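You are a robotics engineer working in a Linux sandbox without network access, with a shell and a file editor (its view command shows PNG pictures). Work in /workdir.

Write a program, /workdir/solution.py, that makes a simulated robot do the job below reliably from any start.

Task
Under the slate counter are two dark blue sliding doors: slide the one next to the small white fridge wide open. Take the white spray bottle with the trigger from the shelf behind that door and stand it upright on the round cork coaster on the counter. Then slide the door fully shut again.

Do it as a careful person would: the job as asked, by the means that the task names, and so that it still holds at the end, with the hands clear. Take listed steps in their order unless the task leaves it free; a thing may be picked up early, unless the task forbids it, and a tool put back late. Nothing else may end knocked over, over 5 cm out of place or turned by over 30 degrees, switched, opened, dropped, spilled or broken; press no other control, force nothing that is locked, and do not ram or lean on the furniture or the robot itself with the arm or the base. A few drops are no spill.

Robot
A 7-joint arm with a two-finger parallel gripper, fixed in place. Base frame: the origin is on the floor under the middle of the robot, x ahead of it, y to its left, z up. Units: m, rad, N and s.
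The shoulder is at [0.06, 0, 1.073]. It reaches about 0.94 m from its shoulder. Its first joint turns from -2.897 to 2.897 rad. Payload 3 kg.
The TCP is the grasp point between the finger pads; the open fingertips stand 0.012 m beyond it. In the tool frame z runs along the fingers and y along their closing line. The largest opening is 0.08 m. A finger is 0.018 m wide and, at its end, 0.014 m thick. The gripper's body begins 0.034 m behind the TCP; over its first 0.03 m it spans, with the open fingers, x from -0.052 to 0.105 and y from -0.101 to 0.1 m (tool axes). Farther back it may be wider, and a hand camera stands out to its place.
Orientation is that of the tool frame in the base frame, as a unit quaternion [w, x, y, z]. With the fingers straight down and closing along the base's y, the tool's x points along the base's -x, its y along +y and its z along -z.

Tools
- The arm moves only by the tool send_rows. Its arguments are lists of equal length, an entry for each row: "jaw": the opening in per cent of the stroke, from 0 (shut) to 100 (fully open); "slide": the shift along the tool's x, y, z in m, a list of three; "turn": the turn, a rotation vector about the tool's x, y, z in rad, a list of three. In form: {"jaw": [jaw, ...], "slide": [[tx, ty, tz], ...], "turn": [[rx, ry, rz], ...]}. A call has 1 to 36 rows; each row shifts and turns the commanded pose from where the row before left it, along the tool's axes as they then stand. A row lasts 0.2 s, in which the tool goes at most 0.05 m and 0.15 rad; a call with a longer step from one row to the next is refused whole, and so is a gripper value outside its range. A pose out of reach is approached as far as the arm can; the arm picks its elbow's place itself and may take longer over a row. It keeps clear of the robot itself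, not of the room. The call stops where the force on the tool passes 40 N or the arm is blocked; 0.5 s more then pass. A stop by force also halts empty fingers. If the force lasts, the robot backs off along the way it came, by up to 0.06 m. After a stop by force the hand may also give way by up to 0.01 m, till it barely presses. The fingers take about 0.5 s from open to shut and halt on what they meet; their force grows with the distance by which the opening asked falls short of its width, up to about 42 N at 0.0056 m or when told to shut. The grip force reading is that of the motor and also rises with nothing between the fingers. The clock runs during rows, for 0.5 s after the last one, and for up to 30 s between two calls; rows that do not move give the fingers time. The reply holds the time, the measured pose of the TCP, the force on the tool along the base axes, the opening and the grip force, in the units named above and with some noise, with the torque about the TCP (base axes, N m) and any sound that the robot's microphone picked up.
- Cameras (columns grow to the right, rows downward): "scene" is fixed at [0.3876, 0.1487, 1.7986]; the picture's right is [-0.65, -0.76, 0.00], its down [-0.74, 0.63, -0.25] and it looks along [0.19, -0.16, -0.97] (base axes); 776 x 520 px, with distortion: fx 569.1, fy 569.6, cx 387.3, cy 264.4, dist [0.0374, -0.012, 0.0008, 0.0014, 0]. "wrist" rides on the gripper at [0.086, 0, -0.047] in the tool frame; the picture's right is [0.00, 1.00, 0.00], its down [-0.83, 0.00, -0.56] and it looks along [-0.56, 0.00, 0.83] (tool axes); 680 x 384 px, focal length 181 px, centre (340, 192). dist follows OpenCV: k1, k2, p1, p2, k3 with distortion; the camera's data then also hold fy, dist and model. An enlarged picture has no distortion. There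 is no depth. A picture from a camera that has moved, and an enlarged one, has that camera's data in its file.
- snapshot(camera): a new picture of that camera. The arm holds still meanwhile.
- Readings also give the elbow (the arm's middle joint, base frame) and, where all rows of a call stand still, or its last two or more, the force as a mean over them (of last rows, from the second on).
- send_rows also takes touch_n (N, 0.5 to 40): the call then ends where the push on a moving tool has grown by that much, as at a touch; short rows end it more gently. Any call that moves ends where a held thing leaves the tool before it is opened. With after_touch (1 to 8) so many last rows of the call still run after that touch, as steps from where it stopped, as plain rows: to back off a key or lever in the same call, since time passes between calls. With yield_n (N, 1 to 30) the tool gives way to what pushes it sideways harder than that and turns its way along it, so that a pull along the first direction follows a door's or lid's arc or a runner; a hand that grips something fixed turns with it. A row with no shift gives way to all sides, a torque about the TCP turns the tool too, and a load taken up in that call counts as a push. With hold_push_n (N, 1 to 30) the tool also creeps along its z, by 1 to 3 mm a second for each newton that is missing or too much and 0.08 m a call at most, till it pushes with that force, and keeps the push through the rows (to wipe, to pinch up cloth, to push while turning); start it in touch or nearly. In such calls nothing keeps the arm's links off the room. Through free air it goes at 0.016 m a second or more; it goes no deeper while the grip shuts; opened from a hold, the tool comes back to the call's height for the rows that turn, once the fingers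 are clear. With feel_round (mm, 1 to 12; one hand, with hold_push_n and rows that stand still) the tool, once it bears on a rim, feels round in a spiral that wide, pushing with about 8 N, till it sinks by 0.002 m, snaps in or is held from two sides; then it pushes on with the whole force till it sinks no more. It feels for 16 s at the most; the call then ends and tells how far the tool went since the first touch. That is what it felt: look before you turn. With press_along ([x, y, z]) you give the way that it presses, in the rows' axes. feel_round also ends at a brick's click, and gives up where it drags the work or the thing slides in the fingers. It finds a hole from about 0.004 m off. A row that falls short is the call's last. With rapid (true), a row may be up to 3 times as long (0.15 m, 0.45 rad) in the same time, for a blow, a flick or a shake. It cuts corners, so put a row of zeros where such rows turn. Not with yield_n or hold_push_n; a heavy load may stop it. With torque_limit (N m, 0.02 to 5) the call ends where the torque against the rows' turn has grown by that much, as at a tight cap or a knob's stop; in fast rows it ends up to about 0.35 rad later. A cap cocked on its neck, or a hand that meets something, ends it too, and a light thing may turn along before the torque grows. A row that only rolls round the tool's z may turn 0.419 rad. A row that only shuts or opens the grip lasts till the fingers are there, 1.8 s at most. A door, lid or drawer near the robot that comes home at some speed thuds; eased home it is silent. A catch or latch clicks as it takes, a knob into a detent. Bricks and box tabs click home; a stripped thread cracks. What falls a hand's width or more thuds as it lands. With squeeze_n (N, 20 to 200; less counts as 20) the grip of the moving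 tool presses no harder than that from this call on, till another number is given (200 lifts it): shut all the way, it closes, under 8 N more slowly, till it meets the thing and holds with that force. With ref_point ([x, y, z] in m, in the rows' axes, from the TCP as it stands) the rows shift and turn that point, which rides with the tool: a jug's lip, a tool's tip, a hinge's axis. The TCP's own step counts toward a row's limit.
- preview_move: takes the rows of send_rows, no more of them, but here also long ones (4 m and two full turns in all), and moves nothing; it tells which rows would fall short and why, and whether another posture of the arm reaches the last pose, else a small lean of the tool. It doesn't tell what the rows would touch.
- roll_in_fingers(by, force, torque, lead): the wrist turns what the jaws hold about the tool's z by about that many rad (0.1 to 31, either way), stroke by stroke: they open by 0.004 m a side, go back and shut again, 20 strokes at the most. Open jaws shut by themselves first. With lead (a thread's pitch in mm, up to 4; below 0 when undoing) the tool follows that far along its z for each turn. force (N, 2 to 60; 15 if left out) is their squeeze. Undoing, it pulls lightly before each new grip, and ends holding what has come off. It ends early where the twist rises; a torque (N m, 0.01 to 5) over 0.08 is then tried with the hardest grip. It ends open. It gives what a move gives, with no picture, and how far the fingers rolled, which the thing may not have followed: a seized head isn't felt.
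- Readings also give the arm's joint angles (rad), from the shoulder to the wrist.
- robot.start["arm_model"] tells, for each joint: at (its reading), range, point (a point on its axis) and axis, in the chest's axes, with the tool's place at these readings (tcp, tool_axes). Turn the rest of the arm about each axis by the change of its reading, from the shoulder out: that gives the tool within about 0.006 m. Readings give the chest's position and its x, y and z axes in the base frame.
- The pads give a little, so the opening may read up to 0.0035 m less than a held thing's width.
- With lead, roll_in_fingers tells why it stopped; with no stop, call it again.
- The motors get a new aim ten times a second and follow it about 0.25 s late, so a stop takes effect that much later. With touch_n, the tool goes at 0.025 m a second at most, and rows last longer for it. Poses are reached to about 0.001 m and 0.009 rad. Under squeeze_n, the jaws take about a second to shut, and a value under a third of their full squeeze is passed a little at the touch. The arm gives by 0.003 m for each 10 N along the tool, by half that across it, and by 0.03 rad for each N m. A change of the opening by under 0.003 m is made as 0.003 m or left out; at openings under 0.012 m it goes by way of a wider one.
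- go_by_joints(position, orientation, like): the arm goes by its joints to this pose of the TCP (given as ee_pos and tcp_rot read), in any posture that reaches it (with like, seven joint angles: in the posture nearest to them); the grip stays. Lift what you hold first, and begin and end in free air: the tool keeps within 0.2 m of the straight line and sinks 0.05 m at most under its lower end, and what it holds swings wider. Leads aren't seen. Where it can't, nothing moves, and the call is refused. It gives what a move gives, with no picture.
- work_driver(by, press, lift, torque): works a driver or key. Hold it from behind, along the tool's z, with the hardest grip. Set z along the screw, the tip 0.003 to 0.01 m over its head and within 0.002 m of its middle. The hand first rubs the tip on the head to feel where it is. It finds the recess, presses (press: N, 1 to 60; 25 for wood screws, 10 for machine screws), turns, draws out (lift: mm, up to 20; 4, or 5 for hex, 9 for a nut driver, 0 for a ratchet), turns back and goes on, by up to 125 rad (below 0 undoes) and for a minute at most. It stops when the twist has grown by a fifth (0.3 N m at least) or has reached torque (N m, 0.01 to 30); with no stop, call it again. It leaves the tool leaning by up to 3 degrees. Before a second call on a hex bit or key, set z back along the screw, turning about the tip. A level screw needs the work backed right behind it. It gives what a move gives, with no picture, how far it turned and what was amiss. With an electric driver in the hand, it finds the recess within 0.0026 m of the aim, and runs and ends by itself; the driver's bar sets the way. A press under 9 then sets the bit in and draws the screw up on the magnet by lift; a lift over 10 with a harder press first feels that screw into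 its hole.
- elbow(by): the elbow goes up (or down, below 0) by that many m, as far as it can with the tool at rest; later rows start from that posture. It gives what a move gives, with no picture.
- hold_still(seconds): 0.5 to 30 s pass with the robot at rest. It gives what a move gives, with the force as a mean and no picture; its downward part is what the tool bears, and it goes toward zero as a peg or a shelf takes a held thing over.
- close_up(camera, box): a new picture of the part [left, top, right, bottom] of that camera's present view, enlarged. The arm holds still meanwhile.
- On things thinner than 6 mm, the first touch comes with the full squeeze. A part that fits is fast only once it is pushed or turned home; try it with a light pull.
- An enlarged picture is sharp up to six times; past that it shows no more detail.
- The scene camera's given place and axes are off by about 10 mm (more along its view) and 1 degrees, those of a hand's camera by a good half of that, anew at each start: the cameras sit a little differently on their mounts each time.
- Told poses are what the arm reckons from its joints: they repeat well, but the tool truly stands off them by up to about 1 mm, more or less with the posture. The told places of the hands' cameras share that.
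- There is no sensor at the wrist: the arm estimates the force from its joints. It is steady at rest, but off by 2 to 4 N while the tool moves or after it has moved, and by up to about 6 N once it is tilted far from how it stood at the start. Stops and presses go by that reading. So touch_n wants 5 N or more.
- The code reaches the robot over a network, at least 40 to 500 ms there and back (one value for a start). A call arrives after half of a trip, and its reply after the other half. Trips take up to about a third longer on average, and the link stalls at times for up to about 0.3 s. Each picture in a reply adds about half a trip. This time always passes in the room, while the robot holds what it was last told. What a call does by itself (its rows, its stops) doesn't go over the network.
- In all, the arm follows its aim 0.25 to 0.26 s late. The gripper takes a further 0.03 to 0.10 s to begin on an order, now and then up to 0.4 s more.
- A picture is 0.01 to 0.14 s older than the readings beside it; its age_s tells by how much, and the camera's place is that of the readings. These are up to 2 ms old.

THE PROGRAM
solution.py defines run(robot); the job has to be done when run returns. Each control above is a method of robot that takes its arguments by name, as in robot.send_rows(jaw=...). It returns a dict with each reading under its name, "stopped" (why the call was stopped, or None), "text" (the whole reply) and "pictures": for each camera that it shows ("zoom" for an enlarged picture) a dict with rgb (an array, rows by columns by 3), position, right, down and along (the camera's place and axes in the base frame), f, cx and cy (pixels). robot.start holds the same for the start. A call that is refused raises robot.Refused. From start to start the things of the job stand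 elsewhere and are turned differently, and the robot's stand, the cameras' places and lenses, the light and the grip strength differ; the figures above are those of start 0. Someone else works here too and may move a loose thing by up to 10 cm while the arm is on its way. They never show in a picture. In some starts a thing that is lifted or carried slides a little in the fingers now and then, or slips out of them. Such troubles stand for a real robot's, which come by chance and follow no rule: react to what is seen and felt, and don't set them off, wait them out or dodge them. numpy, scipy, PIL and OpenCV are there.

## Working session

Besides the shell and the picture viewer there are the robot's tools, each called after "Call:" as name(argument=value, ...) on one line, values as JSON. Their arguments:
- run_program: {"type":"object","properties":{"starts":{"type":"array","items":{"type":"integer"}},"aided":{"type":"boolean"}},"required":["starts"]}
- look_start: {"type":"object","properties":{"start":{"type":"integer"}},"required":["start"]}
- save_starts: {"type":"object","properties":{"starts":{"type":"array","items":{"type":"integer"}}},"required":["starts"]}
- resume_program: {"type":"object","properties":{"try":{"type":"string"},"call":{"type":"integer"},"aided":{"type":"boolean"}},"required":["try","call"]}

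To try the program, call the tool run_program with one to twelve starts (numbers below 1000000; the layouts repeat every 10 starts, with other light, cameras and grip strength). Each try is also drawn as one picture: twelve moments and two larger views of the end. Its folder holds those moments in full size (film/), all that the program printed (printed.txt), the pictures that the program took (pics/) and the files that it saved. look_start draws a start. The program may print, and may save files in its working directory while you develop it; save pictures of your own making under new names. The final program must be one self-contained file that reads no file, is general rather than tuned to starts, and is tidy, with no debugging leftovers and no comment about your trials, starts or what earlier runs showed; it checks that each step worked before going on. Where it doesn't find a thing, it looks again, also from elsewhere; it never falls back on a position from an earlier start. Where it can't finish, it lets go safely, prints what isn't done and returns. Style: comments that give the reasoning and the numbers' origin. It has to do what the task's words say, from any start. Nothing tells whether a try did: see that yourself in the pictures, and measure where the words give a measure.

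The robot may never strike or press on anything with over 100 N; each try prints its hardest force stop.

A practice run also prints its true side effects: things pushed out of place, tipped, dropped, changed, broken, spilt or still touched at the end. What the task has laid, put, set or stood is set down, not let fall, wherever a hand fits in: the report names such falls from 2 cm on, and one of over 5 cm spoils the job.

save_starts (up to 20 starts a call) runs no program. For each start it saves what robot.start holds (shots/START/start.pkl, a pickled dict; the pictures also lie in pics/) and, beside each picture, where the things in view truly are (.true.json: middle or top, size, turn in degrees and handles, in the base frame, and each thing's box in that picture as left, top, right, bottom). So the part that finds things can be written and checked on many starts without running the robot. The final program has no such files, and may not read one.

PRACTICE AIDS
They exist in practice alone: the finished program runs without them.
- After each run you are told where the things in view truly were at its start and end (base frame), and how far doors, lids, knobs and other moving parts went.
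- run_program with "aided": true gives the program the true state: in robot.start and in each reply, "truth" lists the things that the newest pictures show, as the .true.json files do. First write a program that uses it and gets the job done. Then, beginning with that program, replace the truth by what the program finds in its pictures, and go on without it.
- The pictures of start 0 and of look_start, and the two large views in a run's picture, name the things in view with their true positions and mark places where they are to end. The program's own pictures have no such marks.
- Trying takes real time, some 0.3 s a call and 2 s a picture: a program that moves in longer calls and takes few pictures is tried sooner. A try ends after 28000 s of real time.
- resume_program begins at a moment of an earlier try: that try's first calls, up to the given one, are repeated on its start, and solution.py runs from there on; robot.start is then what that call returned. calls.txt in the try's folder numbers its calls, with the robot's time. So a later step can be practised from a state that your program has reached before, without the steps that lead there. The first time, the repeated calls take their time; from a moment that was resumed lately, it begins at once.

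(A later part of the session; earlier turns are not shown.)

View /workdir/runs/017_start102/film.png

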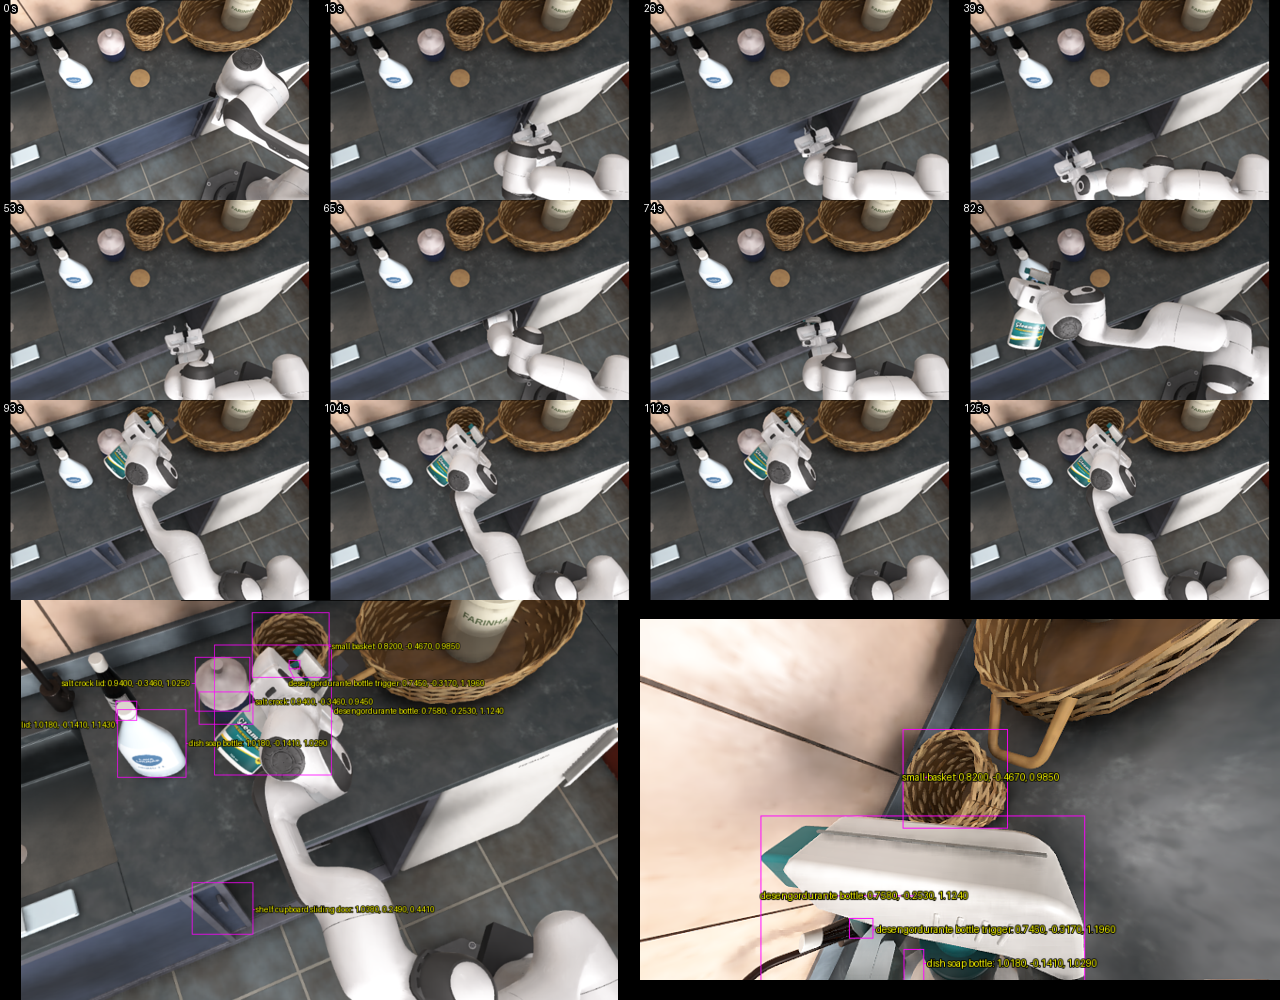

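```bash
cd /workdir && wc -l fin/final.py && cat fin/final.py | sed -n 1,520p
```

```text
1180 fin/final.py
"""Slide the door by the fridge open, stand the spray bottle on the coaster, and slide the door shut.

Places are in the kitchen frame, which is found from the pictures. Its origin is on the floor under the handle of
the shut door; u points into the counter, v to the left (the way the door opens) and z up. Lengths are in m, forces
in N, and angles in rad, but for the hand's yaw, pitch and roll, which are in degrees. The sizes of furniture,
bottle and coaster were measured on them; those of the robot come from its description.

Arm plans postures, Body makes the robot's calls, Eye finds things in pictures, and Job holds the steps.
"""
import cv2
import numpy as np
from scipy.spatial.transform import Rotation

deg = np.radians
IN, LEFT, UP = np.eye(3)


class Trouble(Exception):
    """A step did not work."""


# ---------------------------------------------------------------- geometry

def vec(*values):
    return np.array(values, float)


def rz(angle):
    c, s, o = np.cos(angle), np.sin(angle), np.zeros(np.shape(angle))
    return np.stack([c, -s, o, s, c, o, o, o, o + 1], -1).reshape(o.shape + (3, 3))


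def ry(angle):
    c, s, o = np.cos(angle), np.sin(angle), np.zeros(np.shape(angle))
    return np.stack([c, o, s, o, o + 1, o, -s, o, c], -1).reshape(o.shape + (3, 3))


def wrap(angle):
    return (angle + np.pi) % (2 * np.pi) - np.pi


def turned(rotation_vector):
    return Rotation.from_rotvec(rotation_vector).as_matrix()


def hand(yaw=0.0, pitch=0.0, roll=0.0):
    """Tool axes: level, facing the counter, camera on top; then turned left, dipped and rolled."""
    return rz(deg(yaw)) @ ry(deg(pitch + 90)) @ rz(deg(roll + 180))


def ahead(yaw):
    return rz(deg(yaw)) @ IN


def level(direction):
    flat = direction * vec(1, 1, 0)
    return flat / np.linalg.norm(flat)


def line(*corners, step=0.03):
    """Points along a polyline, at most `step` apart."""
    points = [corners[0]]
    for a, b in zip(corners, corners[1:]):
        points.extend(np.linspace(a, b, 1 + max(1, int(np.ceil(np.linalg.norm(b - a) / step))))[1:])
    return points


def box(u0, u1, v0, v1, z0, z1):
    return [[u0, v0, z0], [u1, v1, z1]]


def box_distance(points, boxes):
    """Distance to the nearest box; negative inside one."""
    d = np.maximum(boxes[:, 0] - points[..., None, :], points[..., None, :] - boxes[:, 1])
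    return (np.linalg.norm(np.maximum(d, 0), axis=-1) + np.minimum(d.max(-1), 0)).min(-1)


def tube(radius, low, high):
    """Corners of an upright cylinder."""
    return np.array([(radius * np.cos(a), radius * np.sin(a), z)
                     for a in deg(np.arange(0, 360, 24)) for z in (low, high)])


def slab(half, *outline):
    """Corners of a plate with this (y, z) outline that reaches `half` either way along x."""
    return np.array([(x, y, z) for y, z in outline for x in (-half, half)])


# ---------------------------------------------------------------- measured sizes

SHELF, COASTER_TOP = 0.44, 0.916  # the coaster is 6 mm thick and lies on a counter 0.91 high
UNDER_COUNTER = 0.8               # a foot lower than this is in the cupboard
TRAVEL = 0.54                     # of the door, from stop to stop
ON_HANDLE = -0.008                # u of the TCP on the handle: the fingertips stay 8 mm off the door's stile

# What the arm keeps clear of. Loose things are boxed generously.
ROOM = np.array([
    box(-0.025, 1, -2, 2, 0.87, 0.91),      # counter slab
    box(-0.02, 0.04, -2, 2, 0.825, 0.9),    # rail under it
    box(-0.025, 1, -2, -0.032, 0, 0.9),     # fridge and frame post
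    box(-0.08, 0, -0.68, -0.55, 0.3, 0.9),  # fridge handle
    box(-0.02, 1, 0.51, 2, 0, 0.9),         # both doors, when open
    box(0.09, 1, -2, 2, 0, 0.40),           # under the shelf
    box(0.30, 1, -2, 2, 0.9, 1.25),         # things along the wall
    box(0.23, 1, 0.47, 2, 0.9, 1.2),        # dish soap
    box(0.15, 1, -2, 0.08, 0.9, 1.25),      # big basket
    box(0.55, 1, -2, 2, 0, 3),              # wall
    box(-3, 1, -2, -1.0, 0, 3),             # stove
    box(-1.1, -0.58, 0.66, 1.15, 0, 0.95),  # chair
])
# Entered only on straight, slow paths: the doorway while the door is at work, else the space over the shelf.
DOORWAY, SHELF_SPACE = box(-0.02, 1, -2, 2, 0, 0.9), box(0.08, 1, -2, 2, 0, 0.9)
# The robot's own plate, column, camera mast and first link, in the base frame.
STAND = np.array([box(-0.21, 0.17, -0.15, 0.22, 0.69, 0.745), box(-0.08, 0.08, -0.05, 0.11, 0, 0.7),
                  box(-0.2, -0.14, 0.14, 0.2, 0.7, 2.5), box(-0.04, 0.14, -0.08, 0.08, 0.7, 1.14)])

# Upright edges of the shut front: u, v, lower and upper end, and whether light and blue rise towards the right.
DOOR_EDGES = np.array([
    (-0.0050, 0.0055, 0.50, 0.62, 0.5, -1),   # the handle
    (-0.0072, -0.0055, 0.50, 0.62, -1, 0),
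    (0.0162, -0.0100, 0.45, 0.78, 1, -0.5),   # the door's stile; these three move with the door
    (0.0121, -0.0286, 0.45, 0.78, -1, 0),     # the gap beside it
    (-0.0140, -0.0324, 0.45, 0.78, 1, 0),     # the frame post
    (-0.0143, -0.0615, 0.45, 0.78, 0.5, -1),  # the white fridge
    (-0.0098, 0.5855, 0.30, 0.70, -1, 0),     # the near end of the other door
    (0.0046, 0.5842, 0.30, 0.70, -1, 0),
    (0.0127, 0.5787, 0.30, 0.70, 1, 1),
])

# One finger in tool axes, y counted from its pad: its outline, and the edges where the dark pad meets lighter ground.
FINGER = slab(0.0105, (0, 0.012), (0.0145, 0.012), (0, -0.005), (0.012, -0.04), (0.036, -0.04))
FINGER_EDGES = np.array([
    [(0.0100, 0.0094, -0.0043), (0.0088, 0.0097, 0.0120)], [(-0.0069, 0.0080, -0.0047), (0.0101, 0.0081, -0.0047)],
    [(0.0088, 0.0097, 0.0120), (0.0097, 0.0145, 0.0111)], [(0.0097, 0.0145, 0.0111), (0.0097, 0.0145, -0.0042)]])

# The bottle, from the middle of its foot, with y towards the nozzle. It is told from all else by its teal parts.
TEAL_PARTS = [
    tube(0.0161, 0.2086, 0.2247),                                                         # collar
    tube(0.0102, 0.2247, 0.245),                                                          # stem
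    slab(0.005, (0.0315, 0.252), (0.0395, 0.252), (0.0395, 0.222), (0.0468, 0.222)),      # trigger, upper half
    slab(0.005, (0.0395, 0.2015), (0.0445, 0.2015), (0.0395, 0.222), (0.0468, 0.222)),    # trigger, lower half
    slab(0.0072, (0.0445, 0.2523), (0.0445, 0.2673), (0.0579, 0.2523), (0.0579, 0.2673)),  # nozzle
]
HEAD = slab(0.0102, (-0.03, 0.269), (0.0444, 0.269), (0.0444, 0.2494), (0.0147, 0.2386), (-0.035, 0.2386))
BODY = np.vstack([tube(1, 0, 0.1) * vec(0.032, 0.056, 1), tube(0.016, 0.18, 0.22)])
BOTTLE_BALLS = [(0, y, z, 0.035) for y in (-0.025, 0.025) for z in (0.035, 0.09)] + [
    (0, 0, 0.14, 0.035), (0, 0.035, 0.245, 0.028), (0, -0.02, 0.255, 0.025)]
# At this height the 0.03 wide neck takes a finger between the shoulder (0.18) and the trigger's tip (0.2015),
# and the collar above keeps the bottle from sliding through the grip.
NECK = 0.189
NOZZLE = vec(0, 0.057, 0.26)  # the middle of its front face


# ---------------------------------------------------------------- planning

class Arm:
    """Kinematics and planning. The robot does not keep clear of the room, so each posture is chosen here."""

    # Shoulder to elbow, elbow to wrist, wrist to TCP: the steps between the joints' points in arm_model.
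    UPPER, FORE, TOOL = vec(0.0825, 0, 0.316), vec(-0.0825, 0, 0.384), vec(-0.088, 0, 0.207)
    STRETCHED = np.arctan2(UPPER[0], UPPER[2]) - np.arctan2(FORE[0], FORE[2])
    # Balls that cover the links and the hand: index into frames(), centre in that frame, radius.
    LINKS = [(0, -0.07, 0, -0.11, 0.065), (0, 0, -0.055, 0, 0.068), (0, 0, 0, 0, 0.068), (0, 0, 0.055, 0, 0.068),
             (1, -0.07, 0, 0.09, 0.062), (2, 0, 0, -0.22, 0.06), (2, 0, 0.04, -0.17, 0.048),
             (2, 0, 0.07, -0.115, 0.04), (2, 0, 0.082, -0.06, 0.046), (2, 0, 0.075, 0, 0.057),
             (2, 0, 0.035, 0, 0.057), (2, 0, -0.008, 0, 0.055), (3, -0.088, 0, -0.04, 0.048),
             (3, -0.088, 0, 0.01, 0.05), (3, -0.088, 0, 0.06, 0.05), (4, 0.04, -0.045, -0.125, 0.036)]
    HAND = [(4, 0, y, -0.067, 0.038) for y in (-0.072, -0.025, 0.025, 0.072)] + [
        (4, 0.088, 0, -0.066, 0.024), (4, 0, 0.045, -0.01, 0.024), (4, 0, -0.045, -0.01, 0.024)]

    def __init__(self, start):
        self.low, self.high = np.array(start["arm_model"]["range"]).T
        self.shoulder = np.array(start["chest position"]) + start["arm_model"]["point"][0]
        self.origin, self.yaw = np.zeros(3), 0.0  # of the kitchen frame in the base frame; Eye finds them
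        self.keep_out = [DOORWAY]                 # further boxes for routes; a standing bottle's comes second
        self.load = []                            # balls for what the hand holds
        self.dice = np.random.default_rng(0)

    def to_base(self, points):
        return points @ rz(-self.yaw) + self.origin

    def to_room(self, points):
        return (points - self.origin) @ rz(self.yaw)

    def frames(self, q):
        """(place, axes) of upper arm, elbow, forearm, wrist and tool, for any stack of postures."""
        upper = rz(q[..., 0] - self.yaw) @ ry(q[..., 1]) @ rz(q[..., 2])
        bent = upper @ ry(q[..., 3])
        fore = bent @ rz(q[..., 4])
        last = fore @ ry(q[..., 5])
        elbow = self.to_room(self.shoulder) + upper @ self.UPPER
        wrist = elbow + bent @ self.FORE
        tool = wrist + last @ self.TOOL, last @ rz(q[..., 6])
        return (elbow, upper), (elbow, bent), (wrist, fore), (wrist, last), tool

    def postures(self, place, axes):
        """All postures for a tool pose: the last joint is swept, the other six follow in closed form."""
        q7 = np.arange(self.low[6], self.high[6], 0.02)
        last = axes @ rz(-q7)
        reach = place - last @ self.TOOL - self.to_room(self.shoulder)
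        a, b = np.linalg.norm(self.UPPER), np.linalg.norm(self.FORE)
        with np.errstate(invalid="ignore"):  # out of reach gives NaN, which the last line drops
            q4 = self.STRETCHED + np.arccos(((reach ** 2).sum(1) - a * a - b * b) / (2 * a * b))
            d4 = ry(-q4) @ self.UPPER + self.FORE      # shoulder to wrist, in the axes of joint 4
            d6 = np.einsum("nji,nj->ni", last, reach)  # the same in those of joint 6
            spread = np.arccos(d4[:, 2] / np.hypot(d6[:, 0], d6[:, 2]))
        found = []
        for side in (1, -1):
            q6 = wrap(side * spread - np.arctan2(d6[:, 0], d6[:, 2]))
            d5 = np.einsum("nij,nj->ni", ry(q6), d6)
            q5 = wrap(np.arctan2(0, d4[:, 0]) - np.arctan2(d5[:, 1], d5[:, 0]))
            r = rz(self.yaw) @ last @ ry(-q6) @ rz(-q5) @ ry(-q4)  # left to the shoulder's z-y-z joints
            for s in (1, -1):
                found.append(np.stack([np.arctan2(s * r[:, 1, 2], s * r[:, 0, 2]),
                                       s * np.arccos(r[:, 2, 2].clip(-1, 1)),
                                       np.arctan2(s * r[:, 2, 1], -s * r[:, 2, 0]), q4, q5, q6, q7], 1))
        q = np.vstack(found)
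        return q[self.slack(q) > 0.012]  # poses are reached to 0.009 rad

    def slack(self, q):
        """Angle left to the nearest joint limit or to the stretched elbow."""
        return np.minimum(np.minimum(q - self.low, self.high - q).min(-1), q[..., 3] - self.STRETCHED)

    def clearance(self, q, with_hand=True, also=()):
        """Least distance of arm, hand and load from the room, the stand and the arm itself."""
        frames, balls = self.frames(q), self.LINKS + self.HAND + self.load
        centres = np.stack([frames[k][0] + frames[k][1] @ vec(x, y, z) for k, x, y, z, _ in balls], -2)
        radii, n = np.array(balls)[:, 4], len(self.LINKS)
        room = (box_distance(centres, np.array([*ROOM, *also])) - radii)[..., :None if with_hand else n]
        stand = box_distance(self.to_base(centres[..., 1:, :]), STAND) - radii[1:]
        # Hand and load can meet only the first eight balls; the others are the wrist that bears them.
        apart = np.linalg.norm(centres[..., :8, None, :] - centres[..., None, n:, :], axis=-1)
        own = apart - radii[:8, None] - radii[n:]
        return np.minimum(np.minimum(room.min(-1), stand.min(-1)), own.min((-1, -2)))

    def tracks(self, poses, with_hand=True):
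        """The cheapest chain of postures along the poses, for each posture at the first one: [(cost, chain)].

        Dynamic programming from the last pose back. A cost of 1 stands for 0.03 m of clearance, for 0.15 rad
        of slack, or for a step of 0.14 rad; a step of 0.4 rad would swing the tool off its line.
        """
        costs = chains = None
        for place, axes in poses[::-1]:
            q = self.postures(place, axes)
            clear = self.clearance(q, with_hand)
            q, clear = q[clear > 0.004], clear[clear > 0.004]  # twice the error of the kitchen frame
            strain = (0.03 / clear) ** 2 + 0.15 / self.slack(q)
            if chains is None:
                costs, chains = strain, q[:, None]
            else:
                jumps = np.linalg.norm(q[:, None] - chains[:, 0], axis=-1)
                onward = np.where(jumps < 0.4, costs + 50 * jumps ** 2, np.inf)
                costs = strain + onward.min(1)
                chains = np.concatenate([q[:, None], chains[onward.argmin(1)]], 1)[costs < np.inf]
                costs = costs[costs < np.inf]
            if not len(costs):
                return []
        return list(zip(costs / len(poses), chains))

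    def righted(self, q, up):
        """The nearby posture in which the tool's direction `up` is vertical (Newton steps)."""
        for _ in range(2):
            axes = self.frames(q + np.vstack([np.zeros(7), 1e-4 * np.eye(7)]))[-1][1]
            lean = (axes @ up)[:, :2]
            q = q - np.linalg.pinv((lean[1:] - lean[0]).T / 1e-4, 0.05) @ lean[0]
        return q

    def advance(self, a, b, safe, up, most=60):
        """Postures from a towards b in steps of 0.15 rad, as far as they are safe; b is the last if it was reached."""
        steps, q = [], a
        while len(steps) < most and q is not b:
            left = np.linalg.norm(b - q)
            q = b if left < 0.2 else q + (b - q) * 0.15 / left
            if up is not None and q is not b:
                q = self.righted(q, up)
            if np.linalg.norm(b - q) > left - 0.03 and q is not b:  # righting undid the step
                break
            steps.append(q)
        good = safe(np.array(steps)) if steps else []
        return steps[:int(np.argmin(np.append(good, False)))]

    def route(self, start, goals, margin, up=None):
        """Postures from start to one of the goals (RRT-connect, then short cuts), or None.

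        With `up`, that direction of the tool stays vertical, so that a held bottle stays upright.
        """
        ends = np.vstack([start, goals])
        tight = np.minimum(self.clearance(ends, also=self.keep_out), margin) - 0.004

        def safe(q):
            # Near an end that has less room than the margin, the demand grows from what that end has.
            need = (tight + 0.04 * np.linalg.norm(q[:, None] - ends, axis=-1)).min(1).clip(None, margin)
            return (self.clearance(q, also=self.keep_out) > need) & (self.slack(q) > 0.01)

        def grow(tree, aim, most):
            nodes, parents = tree
            at = int(np.linalg.norm(np.array(nodes) - aim, axis=1).argmin())
            for q in self.advance(nodes[at], aim, safe, up, most):
                nodes.append(q)
                parents.append(at)
                at = len(nodes) - 1
            return at

        def branch(tree, at):
            return [] if at is None else [tree[0][at]] + branch(tree, tree[1][at])

        trees = [([start], [None]), (list(goals), [None] * len(goals))]
        for turn in range(1200):  # turn 0 tries the direct way
            one, other = trees[turn % 2], trees[1 - turn % 2]
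            tip = grow(one, self.dice.uniform(self.low, self.high), 6) if turn else 0
            meet = grow(other, one[0][tip], 60)
            if other[0][meet] is one[0][tip]:
                path = branch(one, tip)[::-1] + branch(other, meet)[1:]
                break
        else:
            return None
        path = path[::-1] if turn % 2 else path
        for _ in range(80 if turn else 0):
            i, j = sorted(self.dice.choice(len(path), 2, replace=False))
            cut = self.advance(path[i], path[j], safe, up)
            if cut and cut[-1] is path[j] and len(cut) <= j - i:
                path[i + 1:j + 1] = cut
        return path


# ---------------------------------------------------------------- moving

class Body:
    """The robot's calls, in the kitchen frame and with their outcome checked."""

    def __init__(self, robot):
        self.robot, self.state, self.arm = robot, robot.start, Arm(robot.start)
        self.jaw = 100.0

    def call(self, name, **arguments):
        try:
            reply = getattr(self.robot, name)(**arguments)
        except self.robot.Refused as refusal:
            raise Trouble(f"{name} was refused: {refusal}") from None
        if "ee_pos" in reply:
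            self.state = reply
        return reply

    @property
    def posture(self):
        return np.array(self.state["joint angles"])

    @property
    def place(self):
        return self.arm.to_room(np.array(self.state["ee_pos"]))

    @property
    def axes(self):
        return rz(-self.arm.yaw) @ Rotation.from_quat(np.roll(self.state["tcp_rot"], -1)).as_matrix()

    @property
    def pose(self):
        return self.place, self.axes

    @property
    def force(self):
        return np.array(self.state["contact_force"]) @ rz(self.arm.yaw)

    @property
    def gap(self):
        return self.state["finger_gap"]

    def grip(self, gap):
        """Open or shut the fingers. Four rows (0.8 s) cover their delay and their 0.5 s stroke."""
        self.jaw = 100 * gap / 0.08
        self.call("send_rows", jaw=[self.jaw] * 4, slide=[[0, 0, 0]] * 4, turn=[[0, 0, 0]] * 4)

    def shift(self, by, step=0.015, axes=None, **options):
        """A straight move of the tool, by `step` and 0.05 rad a row; tells whether something stopped it."""
        start = self.axes
        turn = np.zeros(3) if axes is None else Rotation.from_matrix(start.T @ axes).as_rotvec()
        n = int(np.clip(np.ceil(max(np.linalg.norm(by) / step, np.linalg.norm(turn) / 0.05)), 1, 36))
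        slides = [(by / n @ start @ turned(turn * i / n)).tolist() for i in range(n)]
        reply = self.call("send_rows", jaw=[self.jaw] * n, slide=slides, turn=[(turn / n).tolist()] * n, **options)
        return bool(reply["stopped"])

    def creep_to(self, place, axes=None, within=0.003):
        """A slow straight move on which nothing is to be touched; 8 N is twice the force reading's error."""
        if self.shift(place - self.place, 0.005, axes, touch_n=8) or np.linalg.norm(self.place - place) > within:
            raise Trouble("the hand did not get to its place")

    def take_posture(self, q, pose=None):
        """Go by the joints. The arm's model is good to 0.006 m; 0.35 rad off would be another posture."""
        place, axes = pose or self.arm.frames(q)[-1]
        turn = np.roll(Rotation.from_matrix(rz(self.arm.yaw) @ axes).as_quat(), 1)
        reply = self.call("go_by_joints", position=self.arm.to_base(place).tolist(), orientation=turn.tolist(),
                          like=q.tolist())
        if reply["stopped"] or np.linalg.norm(self.place - place) > 0.006 or np.abs(self.posture - q).max() > 0.35:
            raise Trouble(f"the arm did not get to its posture ({reply['stopped'] or 'it fell short'})")

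    def steer(self, chain):
        """Bring the elbow to where the chain has it, in steps so small that the tool stays put."""
        pose = self.pose
        wanted = chain[np.linalg.norm(self.arm.frames(chain)[-1][0] - pose[0], axis=1).argmin()]
        options = self.arm.postures(*pose)
        for _ in range(3):
            near = options[np.abs(options - self.posture).max(1) < 0.15]
            if not len(near):
                break
            q = near[np.linalg.norm(near - wanted, axis=1).argmin()]
            if np.abs(q - self.posture).max() < 0.06:
                break
            self.take_posture(q, pose)

    def follow(self, path, stray=0.01, longest=0.7):
        """Go through the postures, in one call wherever they lie on a line to within `stray` rad."""
        path, i = np.array([self.posture, *path]), 0
        while i < len(path) - 1:
            j = i + 1
            while j + 1 < len(path):
                chord, between = path[j + 1] - path[i], path[i:j + 1] - path[i]
                off = between - np.outer((between @ chord / (chord @ chord + 1e-9)).clip(0, 1), chord)
                if np.abs(chord).max() > longest or np.abs(off).max() > stray:
                    break
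                j += 1
            self.take_posture(path[j])
            i = j

    def travel(self, plans, up=None):
        """Go through free air to the start of one of the cheapest plans (cost, chain, ...); return that plan."""
        if not plans:
            raise Trouble("the place is out of the arm's reach")
        plans = [(plan[0] + 0.15 * np.linalg.norm(plan[1][0] - self.posture), *plan[1:]) for plan in plans]
        plans.sort(key=lambda plan: plan[0])
        # If there is no way, or a call is refused: shorter calls, then dearer plans and thinner margins.
        for spread, margin, longest in ((0.3, 0.05, 0.7), (0.3, 0.05, 0.35), (1.5, 0.03, 0.35), (20, 0.015, 0.15)):
            good = [plan for plan in plans if plan[0] <= plans[0][0] + spread]
            path = self.arm.route(self.posture, [plan[1][0] for plan in good], margin, up)
            if path is None:
                continue
            try:
                self.follow(path[1:], 0.03, longest)
            except Trouble:
                if self.state.get("stopped"):  # it met something or lost its load: do not push on
                    raise
                continue
            return min(good, key=lambda plan: np.abs(plan[1][0] - path[-1]).max())
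        raise Trouble("no free way was found")


# ---------------------------------------------------------------- seeing

def best_fit(score, guess, spread, rounds=20, draws=200):
    """Maximise by the cross-entropy method: draw values, keep the best tenth, draw again around those."""
    dice, mean, cover = np.random.default_rng(0), np.array(guess, float), np.diag(np.square(spread))
    for _ in range(rounds):
        drawn = dice.multivariate_normal(mean, cover, draws)
        steps = drawn[np.argsort(-score(drawn))[:draws // 10]] - mean
        mean, cover = mean + steps.mean(0), 0.3 * cover + 0.7 * steps.T @ steps / len(steps)
    return mean, score(mean[None])[0]


def ramp(values, low, high):
    """0 at `low`, 1 at `high`: a soft threshold."""
    return ((values - low) / (high - low)).clip(0, 1)


def read(image, pixels):
    """The image's values at these pixels; NaN outside it."""
    grid = np.float32(pixels).reshape(len(pixels), -1, 2)
    return cv2.remap(image, grid, None, cv2.INTER_LINEAR, borderValue=np.nan).reshape(pixels.shape[:-1])


def contrast(image, lines, width, strong):
    """For each line of pixels, from -1 to 1: is the image higher on its right than on its left?"""
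    along = np.gradient(lines, axis=-2)
    side = width * along[..., ::-1] * vec(-1, 1) / (np.linalg.norm(along, axis=-1, keepdims=True) + 1e-9)
    return np.tanh(np.nan_to_num(read(image, lines + side) - read(image, lines - side)) / strong).mean(-1)


class Picture:
    """A picture with its camera. Colours are taken as ratios, so that brightness does not matter."""

    # The fingertips in the wrist camera's axes. An error of its mount (a shift, then a small rotation vector)
    # turns about this point, so that the tilt can be found later without undoing the fit to the fingers.
    PIVOT = vec(0, 0.037, 0.092)

    def __init__(self, data, white=1):
        self.place, self.axes = np.array(data["position"]), np.array([data["right"], data["down"], data["along"]]).T
        self.focal, self.centre = vec(data["f"], data.get("fy", data["f"])), vec(data["cx"], data["cy"]) - 0.5
        self.radial = data.get("dist", [0, 0])[:2]
        # The blur and the added 12 levels keep the grain of dark parts out of the ratios.
        self.colours = cv2.GaussianBlur(np.float32(data["rgb"]), (0, 0), 0.7) + 12
        red, green, blue = cv2.split(self.colours / white)
        self.light = np.log((red + green + blue) / 3)
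        self.blue = cv2.GaussianBlur(np.log(blue / red), (0, 0), 0.8)
        self.green = cv2.GaussianBlur(np.log(green / red), (0, 0), 0.8)
        # From -1 to 1. Grey lacks no red; the bottle's teal lacks 0.2 of it in glare, else 0.3 or more.
        self.teal = 2 * ramp((np.minimum(green, blue) - red) / green, 0.05, 0.17) - 1

    def project(self, points, mount):
        """Pixels of points in the base frame."""
        seen = (points - self.place) @ self.axes - mount[..., :3]
        seen = seen - np.cross(mount[..., 3:], seen - self.PIVOT)
        flat = seen[..., :2] / seen[..., 2:].clip(1e-3)
        r2 = (flat ** 2).sum(-1, keepdims=True).clip(0, 1)
        return self.centre + self.focal * flat * (1 + self.radial[0] * r2 + self.radial[1] * r2 ** 2)

    def rays(self, pixels):
        """Rough lines of sight in the base frame."""
        return np.c_[(pixels - self.centre) / self.focal, np.ones(len(pixels))] @ self.axes.T


class Bottle:
    """Where the bottle is, as six numbers: the middle of its neck, its lean (a level rotation vector), its turn."""

    def __init__(self, numbers):
        self.numbers = np.array(numbers, float)
        self.neck, self.turn = self.numbers[:3], self.numbers[5]
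        self.axes = turned([*self.numbers[3:5], 0]) @ rz(self.turn)
        self.foot = self.neck - NECK * self.axes[:, 2]

    def point(self, points):
        return self.foot + points @ self.axes.T
```

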